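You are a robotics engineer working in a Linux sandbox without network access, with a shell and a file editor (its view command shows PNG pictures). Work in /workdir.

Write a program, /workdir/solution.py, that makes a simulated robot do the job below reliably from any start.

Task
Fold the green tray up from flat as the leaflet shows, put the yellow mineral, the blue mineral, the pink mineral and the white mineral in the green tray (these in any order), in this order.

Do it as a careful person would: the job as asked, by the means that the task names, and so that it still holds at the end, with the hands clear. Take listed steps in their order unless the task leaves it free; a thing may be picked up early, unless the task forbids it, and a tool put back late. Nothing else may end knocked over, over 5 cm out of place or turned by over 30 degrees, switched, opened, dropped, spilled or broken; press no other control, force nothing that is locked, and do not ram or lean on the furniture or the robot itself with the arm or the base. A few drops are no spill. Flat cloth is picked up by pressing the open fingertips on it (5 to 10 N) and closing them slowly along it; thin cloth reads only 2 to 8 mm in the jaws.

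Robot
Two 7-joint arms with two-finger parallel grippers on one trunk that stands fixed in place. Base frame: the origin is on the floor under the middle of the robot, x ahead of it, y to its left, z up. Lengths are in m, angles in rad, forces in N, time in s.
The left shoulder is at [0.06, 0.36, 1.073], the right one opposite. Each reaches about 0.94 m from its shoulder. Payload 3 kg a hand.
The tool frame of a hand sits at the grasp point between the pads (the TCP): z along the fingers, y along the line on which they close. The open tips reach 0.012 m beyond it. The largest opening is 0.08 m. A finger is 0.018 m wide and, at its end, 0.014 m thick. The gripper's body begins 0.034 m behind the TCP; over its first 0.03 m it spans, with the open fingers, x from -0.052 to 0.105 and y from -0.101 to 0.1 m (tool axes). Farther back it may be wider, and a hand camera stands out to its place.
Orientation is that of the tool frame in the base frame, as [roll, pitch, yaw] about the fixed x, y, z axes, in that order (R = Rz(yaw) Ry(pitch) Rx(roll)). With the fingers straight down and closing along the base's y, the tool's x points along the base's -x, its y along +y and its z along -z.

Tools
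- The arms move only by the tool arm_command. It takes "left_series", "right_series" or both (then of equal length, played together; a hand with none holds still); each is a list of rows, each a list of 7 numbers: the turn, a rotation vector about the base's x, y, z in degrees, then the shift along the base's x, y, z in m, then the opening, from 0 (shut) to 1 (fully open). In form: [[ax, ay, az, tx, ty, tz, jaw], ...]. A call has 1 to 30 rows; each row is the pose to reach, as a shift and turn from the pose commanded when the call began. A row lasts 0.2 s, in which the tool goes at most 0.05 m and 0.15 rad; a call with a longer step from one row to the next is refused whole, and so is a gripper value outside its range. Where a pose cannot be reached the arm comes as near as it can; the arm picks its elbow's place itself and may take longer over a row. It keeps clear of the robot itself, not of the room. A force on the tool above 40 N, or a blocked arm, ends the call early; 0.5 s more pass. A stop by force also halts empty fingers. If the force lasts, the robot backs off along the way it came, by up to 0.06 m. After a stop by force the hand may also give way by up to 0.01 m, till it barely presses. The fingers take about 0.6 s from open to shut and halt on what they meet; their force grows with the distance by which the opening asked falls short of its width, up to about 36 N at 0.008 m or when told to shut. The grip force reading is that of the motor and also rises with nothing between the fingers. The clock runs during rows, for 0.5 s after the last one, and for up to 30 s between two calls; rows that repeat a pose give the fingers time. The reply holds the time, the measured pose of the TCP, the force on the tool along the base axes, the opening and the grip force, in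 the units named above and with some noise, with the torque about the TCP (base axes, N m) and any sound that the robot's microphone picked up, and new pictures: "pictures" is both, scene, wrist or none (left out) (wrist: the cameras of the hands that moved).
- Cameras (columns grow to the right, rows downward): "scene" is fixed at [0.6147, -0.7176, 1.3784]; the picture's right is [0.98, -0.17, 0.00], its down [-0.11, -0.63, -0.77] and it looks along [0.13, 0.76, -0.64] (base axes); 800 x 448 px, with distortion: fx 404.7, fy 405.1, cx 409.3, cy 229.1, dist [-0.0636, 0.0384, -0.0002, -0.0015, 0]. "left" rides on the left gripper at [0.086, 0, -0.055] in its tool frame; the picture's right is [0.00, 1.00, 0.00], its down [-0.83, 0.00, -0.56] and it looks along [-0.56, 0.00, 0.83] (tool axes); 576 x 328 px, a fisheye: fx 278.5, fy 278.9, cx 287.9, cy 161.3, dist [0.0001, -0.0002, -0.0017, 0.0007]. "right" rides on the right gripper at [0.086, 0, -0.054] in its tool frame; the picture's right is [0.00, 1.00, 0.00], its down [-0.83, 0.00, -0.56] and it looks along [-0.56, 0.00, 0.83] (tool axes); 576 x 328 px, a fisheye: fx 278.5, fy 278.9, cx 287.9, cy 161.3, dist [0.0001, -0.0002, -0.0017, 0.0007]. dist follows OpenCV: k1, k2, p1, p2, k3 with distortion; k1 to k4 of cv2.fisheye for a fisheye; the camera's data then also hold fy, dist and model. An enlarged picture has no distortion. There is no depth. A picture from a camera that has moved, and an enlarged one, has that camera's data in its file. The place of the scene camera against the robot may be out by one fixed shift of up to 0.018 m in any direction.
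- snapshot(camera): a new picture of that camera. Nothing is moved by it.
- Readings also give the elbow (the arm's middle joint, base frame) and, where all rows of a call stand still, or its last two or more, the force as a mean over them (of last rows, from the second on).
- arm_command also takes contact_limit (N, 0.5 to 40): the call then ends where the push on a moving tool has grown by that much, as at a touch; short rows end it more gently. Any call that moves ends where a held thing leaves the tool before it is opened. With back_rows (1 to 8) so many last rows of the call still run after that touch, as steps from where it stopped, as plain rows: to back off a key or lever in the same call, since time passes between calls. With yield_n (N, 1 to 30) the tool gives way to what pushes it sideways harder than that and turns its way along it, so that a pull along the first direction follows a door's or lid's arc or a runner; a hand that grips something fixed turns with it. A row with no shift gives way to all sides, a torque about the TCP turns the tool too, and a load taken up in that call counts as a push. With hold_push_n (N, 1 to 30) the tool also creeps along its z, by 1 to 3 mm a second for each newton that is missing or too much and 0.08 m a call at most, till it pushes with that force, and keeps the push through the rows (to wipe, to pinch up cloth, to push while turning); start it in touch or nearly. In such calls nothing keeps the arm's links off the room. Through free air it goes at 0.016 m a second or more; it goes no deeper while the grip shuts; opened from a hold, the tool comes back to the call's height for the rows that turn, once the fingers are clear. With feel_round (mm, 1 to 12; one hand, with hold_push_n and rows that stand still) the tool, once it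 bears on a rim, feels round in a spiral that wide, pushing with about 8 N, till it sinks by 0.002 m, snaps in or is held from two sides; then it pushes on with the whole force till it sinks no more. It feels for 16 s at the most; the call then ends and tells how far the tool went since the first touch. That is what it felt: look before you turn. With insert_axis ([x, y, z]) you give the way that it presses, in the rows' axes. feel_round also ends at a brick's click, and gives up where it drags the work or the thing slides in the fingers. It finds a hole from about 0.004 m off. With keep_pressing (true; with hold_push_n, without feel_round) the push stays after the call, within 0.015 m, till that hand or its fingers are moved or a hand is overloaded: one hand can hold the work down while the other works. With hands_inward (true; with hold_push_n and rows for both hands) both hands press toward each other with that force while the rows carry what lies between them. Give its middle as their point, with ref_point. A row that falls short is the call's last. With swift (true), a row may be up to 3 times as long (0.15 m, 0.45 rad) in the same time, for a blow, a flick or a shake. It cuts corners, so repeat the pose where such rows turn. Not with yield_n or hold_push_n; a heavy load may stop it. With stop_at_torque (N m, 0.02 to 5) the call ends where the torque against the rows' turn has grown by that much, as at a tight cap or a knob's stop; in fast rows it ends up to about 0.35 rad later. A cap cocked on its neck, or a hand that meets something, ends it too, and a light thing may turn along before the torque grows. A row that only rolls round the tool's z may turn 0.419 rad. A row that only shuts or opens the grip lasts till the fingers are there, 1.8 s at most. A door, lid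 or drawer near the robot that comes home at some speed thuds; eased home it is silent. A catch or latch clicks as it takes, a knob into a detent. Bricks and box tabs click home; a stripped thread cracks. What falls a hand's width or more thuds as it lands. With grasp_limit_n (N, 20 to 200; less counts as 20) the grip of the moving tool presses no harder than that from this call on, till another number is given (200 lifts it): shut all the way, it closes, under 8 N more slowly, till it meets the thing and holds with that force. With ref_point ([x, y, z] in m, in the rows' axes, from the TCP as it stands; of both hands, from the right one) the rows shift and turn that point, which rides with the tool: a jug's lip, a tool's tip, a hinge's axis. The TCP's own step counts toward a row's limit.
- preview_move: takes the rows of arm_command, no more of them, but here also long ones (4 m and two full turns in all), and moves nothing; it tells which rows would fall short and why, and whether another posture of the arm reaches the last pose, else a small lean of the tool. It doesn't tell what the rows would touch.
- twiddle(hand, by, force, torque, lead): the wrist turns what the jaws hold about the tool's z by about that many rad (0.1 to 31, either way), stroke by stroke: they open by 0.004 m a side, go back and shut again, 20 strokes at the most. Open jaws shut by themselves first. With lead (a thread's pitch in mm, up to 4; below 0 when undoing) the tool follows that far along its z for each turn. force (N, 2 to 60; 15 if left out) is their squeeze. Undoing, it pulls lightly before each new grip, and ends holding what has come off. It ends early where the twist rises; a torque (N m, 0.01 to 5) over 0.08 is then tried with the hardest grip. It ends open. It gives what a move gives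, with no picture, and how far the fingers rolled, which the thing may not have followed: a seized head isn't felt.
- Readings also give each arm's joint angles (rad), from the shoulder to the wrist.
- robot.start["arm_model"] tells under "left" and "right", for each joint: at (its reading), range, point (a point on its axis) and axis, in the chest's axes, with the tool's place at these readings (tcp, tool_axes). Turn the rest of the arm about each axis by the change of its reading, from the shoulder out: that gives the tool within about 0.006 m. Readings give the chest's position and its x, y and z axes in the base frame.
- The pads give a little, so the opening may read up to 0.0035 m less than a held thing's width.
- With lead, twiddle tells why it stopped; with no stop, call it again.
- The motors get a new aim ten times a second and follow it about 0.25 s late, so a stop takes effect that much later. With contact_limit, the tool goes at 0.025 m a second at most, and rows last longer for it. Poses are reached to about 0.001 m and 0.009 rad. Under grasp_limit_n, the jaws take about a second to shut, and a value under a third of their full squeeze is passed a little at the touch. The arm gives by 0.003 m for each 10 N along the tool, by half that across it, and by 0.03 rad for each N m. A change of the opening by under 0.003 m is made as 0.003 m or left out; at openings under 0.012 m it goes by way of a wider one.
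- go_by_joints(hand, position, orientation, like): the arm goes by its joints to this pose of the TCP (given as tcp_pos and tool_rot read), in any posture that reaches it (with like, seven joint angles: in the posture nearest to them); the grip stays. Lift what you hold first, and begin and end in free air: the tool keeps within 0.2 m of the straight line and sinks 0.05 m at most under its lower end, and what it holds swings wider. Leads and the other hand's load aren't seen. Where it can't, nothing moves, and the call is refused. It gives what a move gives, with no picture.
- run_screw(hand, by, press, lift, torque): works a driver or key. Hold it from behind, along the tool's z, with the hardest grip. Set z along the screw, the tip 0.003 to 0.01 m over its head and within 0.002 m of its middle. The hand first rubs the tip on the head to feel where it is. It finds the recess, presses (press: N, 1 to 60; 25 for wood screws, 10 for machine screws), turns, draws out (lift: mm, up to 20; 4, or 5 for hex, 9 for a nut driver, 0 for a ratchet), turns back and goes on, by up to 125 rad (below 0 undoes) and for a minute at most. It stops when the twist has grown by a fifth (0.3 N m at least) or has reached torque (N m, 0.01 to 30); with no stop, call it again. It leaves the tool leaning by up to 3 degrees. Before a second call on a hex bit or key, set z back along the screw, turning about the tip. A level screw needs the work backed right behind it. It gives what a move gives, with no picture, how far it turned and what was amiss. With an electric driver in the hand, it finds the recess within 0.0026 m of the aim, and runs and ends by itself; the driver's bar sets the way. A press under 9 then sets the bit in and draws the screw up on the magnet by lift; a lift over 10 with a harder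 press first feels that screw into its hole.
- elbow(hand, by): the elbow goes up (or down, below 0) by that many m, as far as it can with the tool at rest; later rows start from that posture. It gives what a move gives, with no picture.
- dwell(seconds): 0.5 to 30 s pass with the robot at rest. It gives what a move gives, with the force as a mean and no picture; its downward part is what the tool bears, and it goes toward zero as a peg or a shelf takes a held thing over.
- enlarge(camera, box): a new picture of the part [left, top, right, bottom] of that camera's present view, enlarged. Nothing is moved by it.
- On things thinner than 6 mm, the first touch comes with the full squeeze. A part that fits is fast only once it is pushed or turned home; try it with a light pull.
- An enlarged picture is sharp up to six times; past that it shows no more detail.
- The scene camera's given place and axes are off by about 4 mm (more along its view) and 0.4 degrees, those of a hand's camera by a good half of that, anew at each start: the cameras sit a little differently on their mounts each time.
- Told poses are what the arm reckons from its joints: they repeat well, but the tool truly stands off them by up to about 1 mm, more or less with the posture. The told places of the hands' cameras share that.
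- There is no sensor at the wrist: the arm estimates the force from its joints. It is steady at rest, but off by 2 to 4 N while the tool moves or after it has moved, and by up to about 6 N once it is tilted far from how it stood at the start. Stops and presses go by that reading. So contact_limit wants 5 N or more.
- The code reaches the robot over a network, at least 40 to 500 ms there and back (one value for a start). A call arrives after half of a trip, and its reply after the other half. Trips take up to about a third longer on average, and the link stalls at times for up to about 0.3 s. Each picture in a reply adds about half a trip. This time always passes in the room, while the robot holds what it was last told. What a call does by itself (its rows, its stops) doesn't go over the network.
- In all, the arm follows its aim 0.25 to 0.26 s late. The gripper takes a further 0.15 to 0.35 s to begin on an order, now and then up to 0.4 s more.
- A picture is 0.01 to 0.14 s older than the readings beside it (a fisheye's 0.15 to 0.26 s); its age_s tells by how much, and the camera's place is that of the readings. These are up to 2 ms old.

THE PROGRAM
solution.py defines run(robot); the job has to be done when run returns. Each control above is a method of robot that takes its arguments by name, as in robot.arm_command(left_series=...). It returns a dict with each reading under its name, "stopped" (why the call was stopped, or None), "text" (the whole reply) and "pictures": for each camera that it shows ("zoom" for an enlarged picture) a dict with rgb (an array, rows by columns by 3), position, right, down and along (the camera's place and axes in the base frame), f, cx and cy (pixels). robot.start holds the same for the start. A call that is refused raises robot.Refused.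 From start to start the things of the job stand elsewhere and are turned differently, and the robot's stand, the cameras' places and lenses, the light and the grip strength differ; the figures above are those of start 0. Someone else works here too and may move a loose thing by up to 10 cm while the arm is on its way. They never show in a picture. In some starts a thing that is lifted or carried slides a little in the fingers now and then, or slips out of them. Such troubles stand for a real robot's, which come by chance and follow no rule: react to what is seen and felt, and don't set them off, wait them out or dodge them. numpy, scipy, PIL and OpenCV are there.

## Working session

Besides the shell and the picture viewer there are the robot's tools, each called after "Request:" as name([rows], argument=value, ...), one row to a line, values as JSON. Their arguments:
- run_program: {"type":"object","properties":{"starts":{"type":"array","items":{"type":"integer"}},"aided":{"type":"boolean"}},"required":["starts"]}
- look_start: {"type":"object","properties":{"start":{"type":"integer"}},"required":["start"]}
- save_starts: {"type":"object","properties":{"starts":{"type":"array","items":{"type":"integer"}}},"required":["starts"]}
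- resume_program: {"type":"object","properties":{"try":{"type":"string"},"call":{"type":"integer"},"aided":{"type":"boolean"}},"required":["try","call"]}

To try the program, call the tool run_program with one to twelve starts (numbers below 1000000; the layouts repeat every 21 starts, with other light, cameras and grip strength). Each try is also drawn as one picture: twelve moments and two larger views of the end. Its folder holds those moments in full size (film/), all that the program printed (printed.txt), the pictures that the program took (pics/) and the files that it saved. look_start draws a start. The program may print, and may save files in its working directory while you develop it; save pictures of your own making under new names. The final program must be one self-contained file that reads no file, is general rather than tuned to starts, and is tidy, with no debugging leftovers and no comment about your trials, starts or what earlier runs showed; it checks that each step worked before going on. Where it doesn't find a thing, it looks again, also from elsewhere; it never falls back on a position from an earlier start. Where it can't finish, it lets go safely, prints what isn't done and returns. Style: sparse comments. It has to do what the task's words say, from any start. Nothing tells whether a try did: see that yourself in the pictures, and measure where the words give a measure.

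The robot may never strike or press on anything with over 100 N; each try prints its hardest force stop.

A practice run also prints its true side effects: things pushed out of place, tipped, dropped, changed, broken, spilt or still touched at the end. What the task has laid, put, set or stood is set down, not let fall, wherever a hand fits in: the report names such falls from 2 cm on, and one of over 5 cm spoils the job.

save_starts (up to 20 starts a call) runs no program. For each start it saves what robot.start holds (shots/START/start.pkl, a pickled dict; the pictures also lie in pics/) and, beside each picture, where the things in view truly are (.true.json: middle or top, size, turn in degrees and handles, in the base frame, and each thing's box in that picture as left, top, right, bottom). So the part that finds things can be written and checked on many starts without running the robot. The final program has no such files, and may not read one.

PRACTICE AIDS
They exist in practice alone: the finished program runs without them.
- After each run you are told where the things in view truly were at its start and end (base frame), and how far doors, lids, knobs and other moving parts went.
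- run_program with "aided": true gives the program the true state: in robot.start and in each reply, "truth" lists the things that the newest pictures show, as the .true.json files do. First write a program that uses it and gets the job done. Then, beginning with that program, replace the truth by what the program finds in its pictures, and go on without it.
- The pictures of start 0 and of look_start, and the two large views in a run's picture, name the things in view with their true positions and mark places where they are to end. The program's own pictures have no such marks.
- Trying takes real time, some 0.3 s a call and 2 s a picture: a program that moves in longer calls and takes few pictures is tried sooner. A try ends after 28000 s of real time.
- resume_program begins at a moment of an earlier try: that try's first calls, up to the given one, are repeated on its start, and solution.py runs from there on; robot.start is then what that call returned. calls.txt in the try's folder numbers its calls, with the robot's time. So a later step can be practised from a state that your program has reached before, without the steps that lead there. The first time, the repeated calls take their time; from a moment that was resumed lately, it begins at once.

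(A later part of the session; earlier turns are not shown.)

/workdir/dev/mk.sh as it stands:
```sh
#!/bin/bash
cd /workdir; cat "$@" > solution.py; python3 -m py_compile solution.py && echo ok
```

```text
truly, at the start (base frame, m): green tray middle [0.702, -0.057, 0.741], turned -119.0 degrees; yellow mineral middle [0.58, 0.211, 0.758], turned -121.0 degrees; green tray inside top [0.706, -0.059, 0.743], turned -119.0 degrees; blue mineral middle [0.742, 0.236, 0.759], turned -111.0 degrees; pink mineral middle [0.715, -0.324, 0.759], turned -99.0 degrees; white mineral middle [0.649, -0.312, 0.759], turned -55.0 degrees; green tray right inner wall middle [0.62, -0.208, 0.741], turned to 0.0 degrees (shut 90.0, open 0.0); green tray right wall top middle [0.633, -0.184, 0.741], turned to 0.0 degrees (shut 90.0, open 0.0); green tray right outer wall middle [0.646, -0.16, 0.741], turned to 0.0 degrees (shut 90.0, open 0.0); green tray left front ear middle [0.684, 0.086, 0.741], turned to 0.0 degrees (shut 90.0, open 0.0); green tray right front ear middle [0.572, -0.12, 0.741], turned to 0.0 degrees (shut 90.0, open 0.0); green tray right back ear middle [0.721, -0.2, 0.741], turned to 0.0 degrees (shut 90.0, open 0.0); green tray left inner wall middle [0.784, 0.094, 0.741], turned to 0.0 degrees (shut 90.0, open 0.0); green tray left wall top middle [0.771, 0.07, 0.741], turned to 0.0 degrees (shut 90.0, open 0.0); green tray left outer wall middle [0.758, 0.046, 0.741], turned to 0.0 degrees (shut 90.0, open 0.0); green tray front wall middle [0.627, -0.016, 0.741], turned to 0.0 degrees (shut 90.0, open 0.0)
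truly, at the end (base frame, m): green tray middle [0.615, -0.042, 0.741], turned -90.0 degrees; yellow mineral middle [0.642, -0.042, 0.761], turned -90.0 degrees; green tray inside top [0.619, -0.042, 0.743], turned -90.0 degrees; blue mineral middle [0.588, -0.043, 0.762], turned -91.0 degrees; pink mineral middle [0.615, -0.093, 0.762], turned 0.0 degrees; white mineral middle [0.616, 0.006, 0.762], turned 0.0 degrees; green tray right wall top middle [0.615, -0.133, 0.79], turned to 89.4 degrees (shut 90.0, open 0.0); green tray left wall top middle [0.616, 0.048, 0.79], turned to 87.9 degrees (shut 90.0, open 0.0); green tray right outer wall middle [0.615, -0.136, 0.766], turned to 89.4 degrees (shut 90.0, open 0.0); green tray right inner wall middle [0.615, -0.129, 0.766], turned to 89.7 degrees (shut 90.0, open 0.0); green tray left outer wall middle [0.616, 0.051, 0.766], turned to 89.4 degrees (shut 90.0, open 0.0); green tray left inner wall middle [0.615, 0.044, 0.766], turned to 91.2 degrees (shut 90.0, open 0.0); green tray front wall middle [0.553, -0.042, 0.766], turned to 89.4 degrees (shut 90.0, open 0.0); green tray back wall middle [0.677, -0.043, 0.766], turned to 89.4 degrees (shut 90.0, open 0.0)
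truly, parts that move: green tray right inner wall turns from 90 (shut) to 0 (open) degrees: 0 at the start, 0 to 105.4 on the way, 89.7 at the end; green tray right wall top turns from 90 (shut) to 0 (open) degrees: 0 at the start, 0 to 99 on the way, 89.4 at the end; green tray right outer wall turns from 90 (shut) to 0 (open) degrees: 0 at the start, 0 to 90.6 on the way, 89.4 at the end; green tray left front ear turns from 90 (shut) to 0 (open) degrees: 0 at the start, -20.8 to 152.6 on the way, 89.5 at the end; green tray right front ear turns from 90 (shut) to 0 (open) degrees: 0 at the start, -20.8 to 155.1 on the way, 89.5 at the end; green tray right back ear turns from 90 (shut) to 0 (open) degrees: 0 at the start, -21.1 to 150.7 on the way, 89.5 at the end; green tray left inner wall turns from 90 (shut) to 0 (open) degrees: 0 at the start, 0 to 109.9 on the way, 91.2 at the end; green tray left wall top turns from 90 (shut) to 0 (open) degrees: 0 at the start, 0 to 98.5 on the way, 87.9 at the end
Trying to move the white mineral aside: the jaws have not got its base.
The tray is folded and holds all four minerals.

start 315016: the program ran to its end; ended at 883 s after 315 calls; force stops 0; side effects: none; picture: runs/081_start315016/film.png
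truly, at the start (base frame, m): green tray middle [0.737, -0.031, 0.741], turned -95.0 degrees; yellow mineral middle [0.653, 0.224, 0.758], turned -118.0 degrees; green tray inside top [0.741, -0.031, 0.743], turned -95.0 degrees; blue mineral middle [0.816, 0.25, 0.759], turned -109.0 degrees; pink mineral middle [0.602, -0.316, 0.759], turned -114.0 degrees; white mineral middle [0.791, -0.348, 0.759], turned -101.0 degrees; green tray left front ear middle [0.663, 0.093, 0.741], turned to 0.0 degrees (shut 90.0, open 0.0); green tray left inner wall middle [0.752, 0.141, 0.741], turned to 0.0 degrees (shut 90.0, open 0.0); green tray left wall top middle [0.749, 0.114, 0.741], turned to 0.0 degrees (shut 90.0, open 0.0); green tray right front ear middle [0.642, -0.14, 0.741], turned to 0.0 degrees (shut 90.0, open 0.0); green tray left outer wall middle [0.747, 0.086, 0.741], turned to 0.0 degrees (shut 90.0, open 0.0); green tray right inner wall middle [0.722, -0.202, 0.741], turned to 0.0 degrees (shut 90.0, open 0.0); green tray right wall top middle [0.724, -0.175, 0.741], turned to 0.0 degrees (shut 90.0, open 0.0); green tray right outer wall middle [0.726, -0.148, 0.741], turned to 0.0 degrees (shut 90.0, open 0.0); green tray left back ear middle [0.831, 0.079, 0.741], turned to 0.0 degrees (shut 90.0, open 0.0); green tray front wall middle [0.651, -0.023, 0.741], turned to 0.0 degrees (shut 90.0, open 0.0)
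truly, at the end (base frame, m): green tray middle [0.613, -0.044, 0.741], turned -91.0 degrees; yellow mineral middle [0.639, -0.045, 0.761], turned -93.0 degrees; green tray inside top [0.617, -0.044, 0.743], turned -91.0 degrees; blue mineral middle [0.586, -0.043, 0.762], turned -92.0 degrees; pink mineral middle [0.612, -0.096, 0.762], turned -1.0 degrees; white mineral middle [0.614, 0.004, 0.762], turned -1.0 degrees; green tray right wall top middle [0.611, -0.135, 0.79], turned to 89.7 degrees (shut 90.0, open 0.0); green tray left wall top middle [0.614, 0.046, 0.79], turned to 88.7 degrees (shut 90.0, open 0.0); green tray right outer wall middle [0.611, -0.138, 0.766], turned to 89.4 degrees (shut 90.0, open 0.0); green tray right inner wall middle [0.611, -0.131, 0.766], turned to 89.4 degrees (shut 90.0, open 0.0); green tray left outer wall middle [0.614, 0.049, 0.766], turned to 89.4 degrees (shut 90.0, open 0.0); green tray left inner wall middle [0.614, 0.042, 0.766], turned to 90.4 degrees (shut 90.0, open 0.0); green tray front wall middle [0.551, -0.043, 0.766], turned to 89.4 degrees (shut 90.0, open 0.0); green tray back wall middle [0.674, -0.045, 0.766], turned to 89.4 degrees (shut 90.0, open 0.0)
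truly, parts that move: green tray left front ear turns from 90 (shut) to 0 (open) degrees: 0 at the start, -18.7 to 153.5 on the way, 89.5 at the end; green tray left inner wall turns from 90 (shut) to 0 (open) degrees: 0 at the start, 0 to 109 on the way, 90.4 at the end; green tray left wall top turns from 90 (shut) to 0 (open) degrees: 0 at the start, 0 to 99.4 on the way, 88.7 at the end; green tray right front ear turns from 90 (shut) to 0 (open) degrees: 0 at the start, -18.7 to 155.9 on the way, 89.5 at the end; green tray left outer wall turns from 90 (shut) to 0 (open) degrees: 0 at the start, 0 to 91 on the way, 89.4 at the end; green tray right inner wall turns from 90 (shut) to 0 (open) degrees: 0 at the start, 0 to 106.7 on the way, 89.4 at the end; green tray right wall top turns from 90 (shut) to 0 (open) degrees: 0 at the start, 0 to 99.4 on the way, 89.7 at the end; green tray right outer wall turns from 90 (shut) to 0 (open) degrees: 0 at the start, 0 to 90.6 on the way, 89.4 at the end
Trying to put the white mineral in the tray: the jaws have not got its base.
The tray is folded and holds all four minerals.

start 315019: the program ran to its end; ended at 821 s after 311 calls; force stops 0; side effects: none; picture: runs/081_start315019/film.png
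truly, at the start (base frame, m): green tray middle [0.701, -0.092, 0.741], turned -103.0 degrees; yellow mineral middle [0.632, 0.218, 0.758], turned -74.0 degrees; green tray inside top [0.705, -0.092, 0.743], turned -103.0 degrees; blue mineral middle [0.764, 0.247, 0.759], turned -120.0 degrees; pink mineral middle [0.657, -0.324, 0.759], turned -79.0 degrees; white mineral middle [0.915, -0.279, 0.759], turned -89.0 degrees; green tray left front ear middle [0.644, 0.041, 0.741], turned to 0.0 degrees (shut 90.0, open 0.0); green tray left inner wall middle [0.738, 0.076, 0.741], turned to 0.0 degrees (shut 90.0, open 0.0); green tray left wall top middle [0.732, 0.05, 0.741], turned to 0.0 degrees (shut 90.0, open 0.0); green tray left outer wall middle [0.726, 0.023, 0.741], turned to 0.0 degrees (shut 90.0, open 0.0); green tray right front ear middle [0.593, -0.187, 0.741], turned to 0.0 degrees (shut 90.0, open 0.0); green tray right inner wall middle [0.663, -0.259, 0.741], turned to 0.0 degrees (shut 90.0, open 0.0); green tray right wall top middle [0.669, -0.233, 0.741], turned to 0.0 degrees (shut 90.0, open 0.0); green tray right outer wall middle [0.675, -0.206, 0.741], turned to 0.0 degrees (shut 90.0, open 0.0); green tray left back ear middle [0.808, 0.004, 0.741], turned to 0.0 degrees (shut 90.0, open 0.0); green tray front wall middle [0.617, -0.073, 0.741], turned to 0.0 degrees (shut 90.0, open 0.0)
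truly, at the end (base frame, m): green tray middle [0.62, -0.045, 0.741], turned -90.0 degrees; yellow mineral middle [0.648, -0.044, 0.761], turned -90.0 degrees; green tray inside top [0.624, -0.045, 0.743], turned -90.0 degrees; blue mineral middle [0.594, -0.044, 0.762], turned -92.0 degrees; pink mineral middle [0.621, -0.096, 0.762], turned 0.0 degrees; white mineral middle [0.62, 0.006, 0.762], turned 0.0 degrees; green tray right wall top middle [0.62, -0.135, 0.79], turned to 89.5 degrees (shut 90.0, open 0.0); green tray left wall top middle [0.619, 0.046, 0.79], turned to 88.2 degrees (shut 90.0, open 0.0); green tray right outer wall middle [0.62, -0.138, 0.766], turned to 89.4 degrees (shut 90.0, open 0.0); green tray right inner wall middle [0.62, -0.131, 0.766], turned to 89.7 degrees (shut 90.0, open 0.0); green tray left outer wall middle [0.619, 0.049, 0.766], turned to 89.4 degrees (shut 90.0, open 0.0); green tray left inner wall middle [0.619, 0.042, 0.766], turned to 91.0 degrees (shut 90.0, open 0.0); green tray front wall middle [0.558, -0.045, 0.766], turned to 89.4 degrees (shut 90.0, open 0.0); green tray back wall middle [0.681, -0.044, 0.766], turned to 89.4 degrees (shut 90.0, open 0.0)
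truly, parts that move: green tray left front ear turns from 90 (shut) to 0 (open) degrees: 0 at the start, -17.8 to 151.7 on the way, 89.5 at the end; green tray left inner wall turns from 90 (shut) to 0 (open) degrees: 0 at the start, 0 to 109.6 on the way, 91 at the end; green tray left wall top turns from 90 (shut) to 0 (open) degrees: 0 at the start, 0 to 99.1 on the way, 88.2 at the end; green tray left outer wall turns from 90 (shut) to 0 (open) degrees: 0 at the start, 0 to 91.9 on the way, 89.4 at the end; green tray right front ear turns from 90 (shut) to 0 (open) degrees: 0 at the start, -17.8 to 153.2 on the way, 89.5 at the end; green tray right inner wall turns from 90 (shut) to 0 (open) degrees: 0 at the start, 0 to 106.9 on the way, 89.7 at the end; green tray right wall top turns from 90 (shut) to 0 (open) degrees: 0 at the start, 0 to 98.9 on the way, 89.5 at the end; green tray right outer wall turns from 90 (shut) to 0 (open) degrees: 0 at the start, 0 to 90.6 on the way, 89.4 at the end
Trying to move the white mineral aside: the jaws have not got its base.
The tray is folded and holds all four minerals.

start 315020: the program ran to its end; ended at 800 s after 300 calls; force stops 0; side effects: none; picture: runs/081_start315020/film.png
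truly, at the start (base frame, m): green tray middle [0.718, -0.018, 0.741], turned -102.0 degrees; yellow mineral middle [0.649, 0.192, 0.758], turned -116.0 degrees; green tray inside top [0.722, -0.018, 0.743], turned -102.0 degrees; blue mineral middle [0.758, 0.265, 0.759], turned -98.0 degrees; pink mineral middle [0.577, -0.224, 0.759], turned -97.0 degrees; white mineral middle [0.67, -0.286, 0.759], turned -112.0 degrees; green tray left front ear middle [0.659, 0.114, 0.741], turned to 0.0 degrees (shut 90.0, open 0.0); green tray right inner wall middle [0.682, -0.186, 0.742], turned to 0.0 degrees (shut 90.0, open 0.0); green tray right front ear middle [0.611, -0.115, 0.741], turned to 0.0 degrees (shut 90.0, open 0.0); green tray right wall top middle [0.688, -0.159, 0.742], turned to 0.0 degrees (shut 90.0, open 0.0); green tray left inner wall middle [0.753, 0.15, 0.742], turned to 0.0 degrees (shut 90.0, open 0.0); green tray left wall top middle [0.748, 0.124, 0.742], turned to 0.0 degrees (shut 90.0, open 0.0); green tray right outer wall middle [0.694, -0.133, 0.742], turned to 0.0 degrees (shut 90.0, open 0.0); green tray left outer wall middle [0.742, 0.097, 0.741], turned to 0.0 degrees (shut 90.0, open 0.0); green tray front wall middle [0.634, 0.0, 0.741], turned to -0.0 degrees (shut 90.0, open 0.0); green tray right back ear middle [0.776, -0.149, 0.741], turned to 0.0 degrees (shut 90.0, open 0.0)
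truly, at the end (base frame, m): green tray middle [0.619, -0.043, 0.741], turned -89.0 degrees; yellow mineral middle [0.647, -0.041, 0.761], turned -89.0 degrees; green tray inside top [0.623, -0.043, 0.743], turned -89.0 degrees; blue mineral middle [0.594, -0.042, 0.762], turned -90.0 degrees; pink mineral middle [0.62, -0.093, 0.762], turned 1.0 degrees; white mineral middle [0.619, 0.007, 0.762], turned 2.0 degrees; green tray right wall top middle [0.62, -0.133, 0.79], turned to 89.7 degrees (shut 90.0, open 0.0); green tray left wall top middle [0.617, 0.047, 0.79], turned to 87.9 degrees (shut 90.0, open 0.0); green tray right outer wall middle [0.62, -0.137, 0.766], turned to 89.4 degrees (shut 90.0, open 0.0); green tray right inner wall middle [0.62, -0.13, 0.766], turned to 89.4 degrees (shut 90.0, open 0.0); green tray left outer wall middle [0.617, 0.05, 0.766], turned to 89.4 degrees (shut 90.0, open 0.0); green tray left inner wall middle [0.617, 0.043, 0.766], turned to 91.3 degrees (shut 90.0, open 0.0); green tray front wall middle [0.557, -0.044, 0.766], turned to 89.4 degrees (shut 90.0, open 0.0); green tray back wall middle [0.68, -0.042, 0.766], turned to 89.4 degrees (shut 90.0, open 0.0)
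truly, parts that move: green tray left front ear turns from 90 (shut) to 0 (open) degrees: 0 at the start, -17.7 to 153.1 on the way, 89.5 at the end; green tray right inner wall turns from 90 (shut) to 0 (open) degrees: 0 at the start, -0.4 to 106.2 on the way, 89.4 at the end; green tray right front ear turns from 90 (shut) to 0 (open) degrees: 0 at the start, -17.7 to 151.5 on the way, 89.5 at the end; green tray right wall top turns from 90 (shut) to 0 (open) degrees: 0 at the start, -0.6 to 99.4 on the way, 89.7 at the end; green tray left inner wall turns from 90 (shut) to 0 (open) degrees: 0 at the start, 0 to 110.9 on the way, 91.3 at the end; green tray left wall top turns from 90 (shut) to 0 (open) degrees: 0 at the start, 0 to 89.2 on the way, 87.9 at the end; green tray right outer wall turns from 90 (shut) to 0 (open) degrees: 0 at the start, 0 to 90.6 on the way, 89.4 at the end; green tray left outer wall turns from 90 (shut) to 0 (open) degrees: 0 at the start, 0 to 92.3 on the way, 89.4 at the end
Trying to move the yellow mineral aside: a finger came down on something.
The tray is folded and holds all four minerals.
```

```bash
cd /workdir; for r in 315003 315005 315007; do echo $r; awk '$1>=165 && $1<=262 {d=$2-p; printf "%s%s:%.1f ", ($4=="arm_command"?"":toupper(substr($4,1,1))), $1, d} {p=$2}' runs/081_start$r/calls.txt | cut -c1-1100; echo; done
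```

```text
315003
165:4.6 D166:10.5 167:2.6 168:1.4 169:1.8 170:3.6 G171:1.4 172:6.4 173:1.2 174:1.9 175:1.6 176:1.6 177:1.6 178:1.9 179:2.4 D180:5.6 181:3.1 182:2.0 183:1.4 184:2.0 185:3.4 186:7.1 187:1.1 188:2.8 189:1.4 190:3.3 191:3.6 192:1.4 193:1.4 194:1.6 195:1.2 196:1.0 197:1.4 198:2.6 199:1.5 200:1.4 201:1.4 202:1.5 203:1.7 204:1.7 205:1.1 206:1.4 207:1.4 208:1.3 209:1.2 210:1.4 211:1.2 212:1.3 213:1.2 214:1.2 215:1.1 216:1.2 217:2.6 218:1.9 219:3.2 220:3.4 G221:1.3 222:7.5 223:1.2 224:1.7 225:1.6 226:1.6 227:1.5 228:2.0 229:2.4 D230:5.6 231:3.1 232:2.2 233:1.4 234:2.5 235:4.2 G236:1.2 237:6.7 238:1.2 239:2.8 240:1.3 241:3.6 242:3.2 243:1.5 244:1.4 245:1.2 246:1.1 247:1.0 248:1.1 D249:1.6 250:1.5 251:1.6 252:1.7 253:3.2 254:3.4 255:7.6 256:1.2 257:2.8 258:1.3 259:3.4 260:2.4 261:1.4 262:1.3 

315005
165:6.8 166:1.4 167:3.0 168:1.6 169:3.6 170:3.9 171:1.6 172:1.6 173:1.9 174:1.4 175:1.2 176:1.5 177:3.0 178:1.8 179:1.6 180:1.7 181:1.8 182:1.4 183:1.4 184:1.9 185:1.6 186:1.6 187:1.6 188:1.4 D189:1.8 190:1.8 191:1.8 192:1.9 193:3.9 194:3.9 G195:1.7 196:5.3 197:4.1 198:1.6 199:2.0 200:1.7 201:2.5 202:1.5 203:1.8 204:1.6 205:3.4 206:3.9 207:7.4 208:1.5 209:3.0 210:1.6 211:3.6 212:1.8 213:1.7 214:1.7 215:2.9 216:1.8 217:2.1 218:2.1 219:1.5 D220:1.8 221:1.8 222:1.8 223:1.8 224:3.4 225:3.9 G226:1.7 227:8.0 228:1.4 229:3.0 230:1.6 231:3.7 232:2.0 233:1.2 234:1.3 235:2.8 236:2.0 237:1.6 238:1.6 239:1.3 D240:1.8 241:1.6 242:1.8 243:1.8 244:3.5 245:3.9 G246:1.6 247:5.8 248:3.6 249:1.6 250:2.0 251:2.0 252:1.7 253:1.4 254:1.8 255:1.7 256:3.4 257:3.9 258:7.8 259:1.4 260:3.1 261:1.6 262:3.8 

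315007
D165:1.8 166:1.8 167:1.9 168:1.7 169:4.0 170:3.9 171:7.5 172:1.4 173:3.0 174:1.7 175:3.6 176:2.6 177:1.6 178:1.6 179:1.5 180:1.4 181:1.2 182:1.5 183:2.8 184:1.8 185:2.2 186:2.1 187:1.9 188:1.9 189:1.6 190:1.4 191:1.6 192:1.6 193:1.6 194:1.9 195:1.7 196:1.4 197:1.6 198:1.4 199:1.4 200:2.6 201:2.2 202:4.0 203:3.9 G204:1.7 205:7.4 206:1.4 207:2.1 208:1.8 209:1.8 210:1.9 211:2.2 212:2.6 D213:5.8 214:3.4 215:1.8 216:1.6 217:2.2 218:3.9 G219:1.7 220:8.2 221:1.4 222:3.0 223:1.6 224:3.6 225:3.5 226:1.8 227:1.6 228:1.4 229:1.4 230:1.2 231:1.7 232:2.8 233:1.8 234:1.6 235:1.6 236:1.9 237:1.8 238:2.2 239:1.8 240:1.6 241:1.8 242:1.6 243:1.5 244:1.6 245:1.4 246:1.6 247:1.4 248:1.5 249:1.4 250:2.6 251:2.2 252:3.4 253:4.0 G254:1.8 255:5.6 256:2.4 257:3.0 258:2.8 259:1.0 260:2.4 261:2.0 262:3.9 
```

```bash
cd /workdir && ls && cat mk.sh && cat src/e_fold.py
```

```text
__pycache__
ab.sh
dev
f.sh
lg.py
mk.sh
pics
res.py
runs
shots
solution.py
src
start0
tmp
#!/bin/bash
cd /workdir; cat src/[a-g]_*.py "$@" > solution.py; python3 -m py_compile solution.py && echo ok $(wc -l < solution.py)
# ---------------------------------------------------------------- folding
# Card springs back, so each crease is bent far past square and held there.

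TOE = (-FINGER_HALF, 0, TIP)
HOVER = 0.13
LIFT_V = -0.055
TABS = 2


def standing(tray, u, v, azimuth, lean, gap):
    """Open fingertips stood on the flat card."""
    return hand_at(tray, (u, v, CARD), leaning(azimuth, lean), gap, (FINGER_HALF * (lean > 0), 0, TIP))


def hold_down(arms, side, pose, depth):
    arms.travel({side: [pose.raised(0.06)]})
    arms.reach(side, pose.raised(0.008))
    arms.move({side: [pose.raised(-depth)]}, step=0.004)
    if arms.push(side) < 4 or arms.pose(side).place[2] > pose.place[2] + 0.008:
        raise Setback("the hand does not hold the card flat")


def under_flap(angle, lean, length, reach):
    """Where the toe goes for the finger to bear on a flap's free edge: outward from the hinge, and up."""
    edge = length * heading(angle) + CARD / 2 * ((0, 1) - heading(angle + 90))
    return edge - reach * heading(max(angle, 90 - lean))


def lifting(tray, side, angle, lean, hinge=HALF_U, length=WALL, extra=0):
    """A shut hand that holds a long wall at an angle; extra makes up for the give of card and arm."""
    reach = np.interp(angle, (0, 50, 120), (0.026 if side == FRONT else 0.011, 0.011, 0.009))
    out, z = under_flap(angle, lean, length, reach)
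    cos, sin = heading(angle)
    point = (side * (hinge + out - extra * sin), LIFT_V, z + extra * min(cos, 0))
    return hand_at(tray, point, leaning(90 + 90 * side, lean), 0.008, TOE)


def outward(tray, side, distance):
    return np.array([*heading(tray.yaw), 0]) * side * distance


def drag(arms, tray, goal):
    """Slide the blank under the fingertips. Only on a small panel have they the leverage to turn it, and it lags."""
    after = between(tray, goal, min(1, 50 / (abs(goal.yaw - tray.yaw) + 1)))
    way = [between(tray, after, share) for share in np.linspace(0, 1, 8)]
    poses = [standing(place, 0, HALF_V + OUTER / 2, -90 + 0.4 * (place.yaw - way[4].yaw), 0, OPENING) for place in way]
    arms.step_aside(-1)
    arms.travel({1: [poses[0].raised(HOVER)]})
    hold_down(arms, 1, poses[0], 0.005)
    arms.move({1: [pose.raised(-0.005) for pose in (*poses, poses[-1])] + [poses[-1].raised(0.02)]},
              step=0.008, turn=0.06)
    return replace(tray, origin=after.origin, yaw=after.yaw)


def crease_back_wall(arms, tray):
    """Pin the back wall and tip the rest of the blank up by the front wall, which overhangs the table."""
    def tipped(angle):
        return lifting(tray, FRONT, angle, np.interp(angle, (10, 45), (25, 42)), -HALF_U, 2 * HALF_U + WALL)

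    pin, clear = standing(tray, 0.089, LIFT_V, 180, 8, 0.056), tipped(0).shifted(outward(tray, FRONT, 0.03))
    arms.travel({-1: [pin.raised(HOVER)], 1: [clear.raised(HOVER)]})
    hold_down(arms, -1, pin, 0.008)
    arms.travel({1: [clear.raised(0.05)]})
    arms.reach(1, clear)
    arms.move({1: [tipped(angle) for angle in (*range(0, 56, 5), 58, 58)]}, step=0.012)
    arms.wait(8)
    arms.move({1: [tipped(angle) for angle in range(55, -1, -5)] + [clear]}, step=0.02)
    arms.move({-1: [pin.raised(0.017), pin.raised(0.05).shifted(outward(tray, FRONT, 0.03))]}, step=0.01)
    return tray.folded(WALL_AT[BACK], 28)


def raise_wall(arms, tray, side):
    """One hand holds the floor while the other, from under a long wall, folds it over."""
    def at(angle):
        lean = 25 if side == FRONT else np.interp(angle, (30, 90), (3, 25))
        return lifting(tray, side, angle, lean, extra=np.interp(angle, (30, 60, 136), (0, 0.003, 0.009)))

    def holding(u):
        return standing(tray, -side * u, -0.005, 90 - 90 * side, 8 if side == FRONT else 5, 0.056)

    worker, holder = -side, side
    first = int(max(tray.wall(side) - 5, 0 if side == FRONT else 20))
    near, far = holding(0.005), holding(0.035 if side == FRONT else 0.03)
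    clear = at(first).shifted(outward(tray, side, 0.03 if side == FRONT else 0.015))
    arms.travel({worker: [clear.raised(HOVER)], holder: [near.raised(HOVER)]})
    hold_down(arms, holder, near, 0.008)
    arms.travel({worker: [clear.raised(0.05)]})
    arms.reach(worker, clear)
    # The first bend needs the holder near the crease, the rest needs it out of the way.
    arms.move({worker: [at(angle) for angle in (*range(first, 90, 5), 90, 90, 75, 60, 45, 35)]}, step=0.008)
    arms.move({holder: [near.raised(0.012), far.raised(0.012), far.raised(-0.008)]}, step=0.005)
    arms.move({worker: [at(angle) for angle in (*range(40, 136, 5), 136)]}, step=0.008)
    arms.wait(10)
    arms.move({worker: [lifting(tray, side, angle, 25) for angle in range(130, 59, -10)]}, step=0.01)
    arms.move({hand: [arms.aim[hand].raised(0.06)] for hand in SIDES}, step=0.02)
    return tray.folded([WALL_AT[side], EAR_AT[side, 1], EAR_AT[side, -1]], (84, -7, -7))


def pinching(tray, v, azimuth, gap):
    """Jaws either side of the upper part of the front wall."""
    cos, sin = heading(tray.wall(FRONT))
    point = (-HALF_U - 0.038 * cos, v, CARD / 2 + 0.038 * sin)
    return hand_at(tray, point, rot("y", tray.wall(FRONT) - 90) @ leaning(azimuth), gap, (0, 0, 0))


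def pinch(arms, side, pose):
    arms.travel({side: [pose.backed(0.07), pose.backed(0.03)]})
    arms.reach(side, pose)
    if not 0.001 < arms.grip(side, 0) < 0.007:
        raise Setback("the jaws missed the wall")


def unpinch(arms, side, pose):
    arms.grip(side, pose.gap)
    arms.move({side: [pose.backed(0.07)]}, step=0.02)


def carry(arms, tray, goal):
    after = replace(tray, origin=goal.origin, yaw=goal.yaw)
    start, end = (pinching(place, 0, -90, 0.032) for place in (tray, after))
    arms.step_aside(-1)
    arms.travel({1: [start.backed(HOVER)]})
    pinch(arms, 1, start)
    arms.move({1: [start.opened(0).raised(0.012), end.opened(0).raised(0.012)]}, step=0.012, turn=0.08)
    arms.move({1: [end.opened(0)]}, step=0.005)
    unpinch(arms, 1, end)
    return after


def fold_ears(arms, tray, end, sides):
    """Swing the ears at one end in, with the other hand holding the floor."""
    def at(side, angle, clearance=0, z=0.026):
        c, s = heading(tray.wall(side))
        up, inward, along = np.array([side * c, 0, s]), np.array([-side * s, 0, c]), np.array([0, end, 0])
        cos, sin = heading(angle)
        ear, outside = cos * along + sin * inward, sin * along - cos * inward
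        stand_off = CARD / 2 + 0.013 * abs(outside[0]) + FINGER_HALF * abs(outside[1]) + clearance
        point = np.array([side * HALF_U, end * EAR_V, 0]) + 0.03 * up + 0.034 * ear + stand_off * outside
        return hand_at(tray, (*point[:2], z), leaning(-90 * end, 12), 0)

    hold = standing(tray, 0, -end * 0.045, 90 * end, 0, 0.068)
    arms.travel({end: [at(sides[0], 0, 0.018, HOVER)], -end: [hold.raised(HOVER).shifted((0, -end * 0.06, 0))]})
    hold_down(arms, -end, hold, 0.009)
    for side in sides:
        arms.travel({end: [at(side, 0, 0.018, 0.075)]})
        arms.reach(end, at(side, 0, 0.018))
        arms.move({end: [at(side, angle) for angle in (*range(0, 150, 10), 150)]}, step=0.008)
        arms.wait(10)
        arms.move({end: [at(side, angle) for angle in range(140, 59, -20)] + [at(side, 60, 0, 0.075)]}, step=0.015)
    arms.move({-end: [hold.raised(0.06)]}, step=0.02)
    return tray.folded([EAR_AT[side, end] for side in sides], 88)


def crease_end(arms, tray, end):
    """Lift the tray, slip a finger under an end flap, and set the tray down so that the flap stays up."""
    def at(angle, rise=0, away=0):
        out, z = under_flap(angle, 20, OUTER + RIM + INNER - np.interp(angle, (0, 30), (0, 0.002)), 0.016)
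        return hand_at(tray, (0, end * (HALF_V + out + away), z + rise), leaning(-90 * end, 20), 0, TOE)

    lift, shares = 0.035, np.linspace(0, 1, 8)[1:]
    grip = pinching(tray, -end * 0.02, 90 * end, 0.032)
    shut = grip.opened(0)
    arms.travel({end: [at(0, HOVER, 0.025)], -end: [grip.backed(0.1)]})
    pinch(arms, -end, grip)
    arms.move({-end: [shut.raised(lift)], end: [at(0, 0.06, 0.025)]}, step=0.015)
    arms.move({end: [at(0, lift, 0.02), at(0, lift)]}, step=0.01)
    arms.move({-end: [shut.raised(lift - (lift + 0.002) * share) for share in shares],
               end: [at(30 * share, lift * (1 - share)) for share in shares]}, step=0.01)
    arms.move({end: [at(angle) for angle in range(35, 76, 5)]}, step=0.01)
    arms.wait(5)
    arms.move({end: [at(angle) for angle in range(65, 14, -10)] + [at(15, 0.01, 0.02), at(15, 0.1, 0.02)]}, step=0.02)
    unpinch(arms, -end, grip)
    return tray.folded(END_AT[end], (35, 8, 1))


def forking(tray, end, v, z, lean, gap):
    """Jaws that close along the tray, with the inner jaw's tip at v and z."""
    return hand_at(tray, (0, end * v, z), rot("x", -end * lean) @ DOWN, gap, (0, -end * gap / 2, TIP))


def rolling_way(tray, end):
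    """The back of the inner jaw lifts the flap by its edge, bends it over the ears and comes to lie on top."""
    def under(angle, away=0):
        out, z = under_flap(angle, 20, OUTER + RIM + INNER, 0.012) + FINGER_THICK * heading(-20)
        return forking(tray, end, HALF_V + out + away, z, 20, 0.04)

    def over(outer, inner, lean, gap):
        point = ((HALF_V, CARD / 2) + 0.048 * heading(outer) + 0.006 * heading((outer + inner) / 2)
                 + 0.031 * heading(inner) + CARD / 2 * heading(inner - 90))
        return forking(tray, end, *(point + 0.012 * heading(-lean) * ramp(inner + lean, 180, 150)), lean, gap)

    first = int(min(tray.end(end)[0], 45))
    # The jaws widen so that the outer one comes down clear of the rim.
    slopes = ((65, 92, 20, 0.04), (80, 115, 20, 0.04), (88, 135, 25, 0.046), (91, 155, 25, 0.046),
              (91, 175, 25, 0.046), (91, 190, 22, 0.041))
    return [[under(first, 0.02)], [under(angle) for angle in range(first, 61, 5)], *([over(*at)] for at in slopes)]


def gathering_way(tray, end):
    """Wide jaws take in an end that has been rolled and has sprung open; the outer jaw stands it up."""
    def at(v, z, gap):
        return forking(tray, end, *((v, z) - gap * heading(-27)), 27, gap)

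    outer = HALF_V + OUTER * heading(tray.end(end)[0])[0] + 0.01
    stages = ((outer, 0.028, OPENING), (HALF_V, 0.034, OPENING), (HALF_V, 0.034, 0.06), (HALF_V, 0.032, 0.042))
    return [[at(*stage)] for stage in stages]


def roll_end(arms, tray, end):
    """Roll an end flap over the ears and down inside, with the other hand holding the floor."""
    (start,), *way = (gathering_way if sum(tray.end(end)[1:]) > 85 else rolling_way)(tray, end)
    hold = standing(tray, 0, -end * 0.055, 90 * end, 0, 0.068)
    arms.travel({end: [start.raised(0.07)], -end: [hold.raised(HOVER)]})
    hold_down(arms, -end, hold, 0.006)
    arms.reach(end, start)
    for poses in way:
        with suppress(LostHold):
            arms.move({end: poses}, step=0.008)
        if arms.push(end) > 20:
            raise Setback("the flap does not give")
    arms.move({-end: [hold.raised(0.06), hold.raised(HOVER).shifted((0, -end * 0.095, 0))]}, step=0.02)
    for z, lean, gap in ((0.036, 12, 0.036), (0.026, 3, 0.032)):
        tuck(arms, tray, end, z, gap, lean)
    return latch_end(arms, tray, end)


def tuck(arms, tray, end, z, gap, lean=0):
    """Straddle an end wall with the outer jaw against it; the card shifting in the jaws does no harm."""
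    width = max(gap, 0.011)
    pose = forking(tray, end, HALF_V + CARD / 2 - width * heading(lean)[0], z, lean, width).opened(gap)
    with suppress(LostHold):
        arms.move({end: [pose] * 3}, step=0.004)
    return arms.gap(end)


def latch_end(arms, tray, end):
    """Squeeze the rolled end till its tabs are over their slots, and let the palm press them home as the jaws ease."""
    before = arms.clicks
    for z, gap in ((0.022, 0.025), (0.013, 0.025), (0.012, 0.018)):
        tuck(arms, tray, end, z, gap)
    for _ in range(5):
        thickness = tuck(arms, tray, end, 0.012, 0)
        tuck(arms, tray, end, 0.012, thickness + 0.0035)
        if thickness < 0.0115:
            break
    else:
        raise Setback("the inner wall is stuck")
    for depth in (0.001, 0.001, 0.002, 0.003, 0.004, 0.004):
        home = arms.clicks >= before + TABS
        for z, gap in ((0.005, arms.aim[end].gap), (0.005, 0), (0, 0), (0, 0.0135)):
            tuck(arms, tray, end, z - depth, gap)
        if home:
            break
    # The tabs click a little before they are right down.
    for depth in (0.004, 0.006, 0.008, 0.01):
        tuck(arms, tray, end, -depth, 0.0135)
        if arms.push(end) > 22:
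            break
    tuck(arms, tray, end, 0.02, 0.02)
    arms.move({end: [arms.aim[end].opened(0.035)] * 2 + [arms.aim[end].opened(0.035).raised(0.06)]}, step=0.02)
    return tray.folded(END_AT[end], 90)


def press_end(arms, tray, end):
    """Come down astride an end that is rolled in but has not clicked home."""
    astride = forking(tray, end, HALF_V - 0.026, 0.026, 0, 0.036)
    arms.step_aside(-end)
    arms.travel({end: [astride.raised(0.06)]})
    arms.reach(end, astride)
    return latch_end(arms, tray, end)
```

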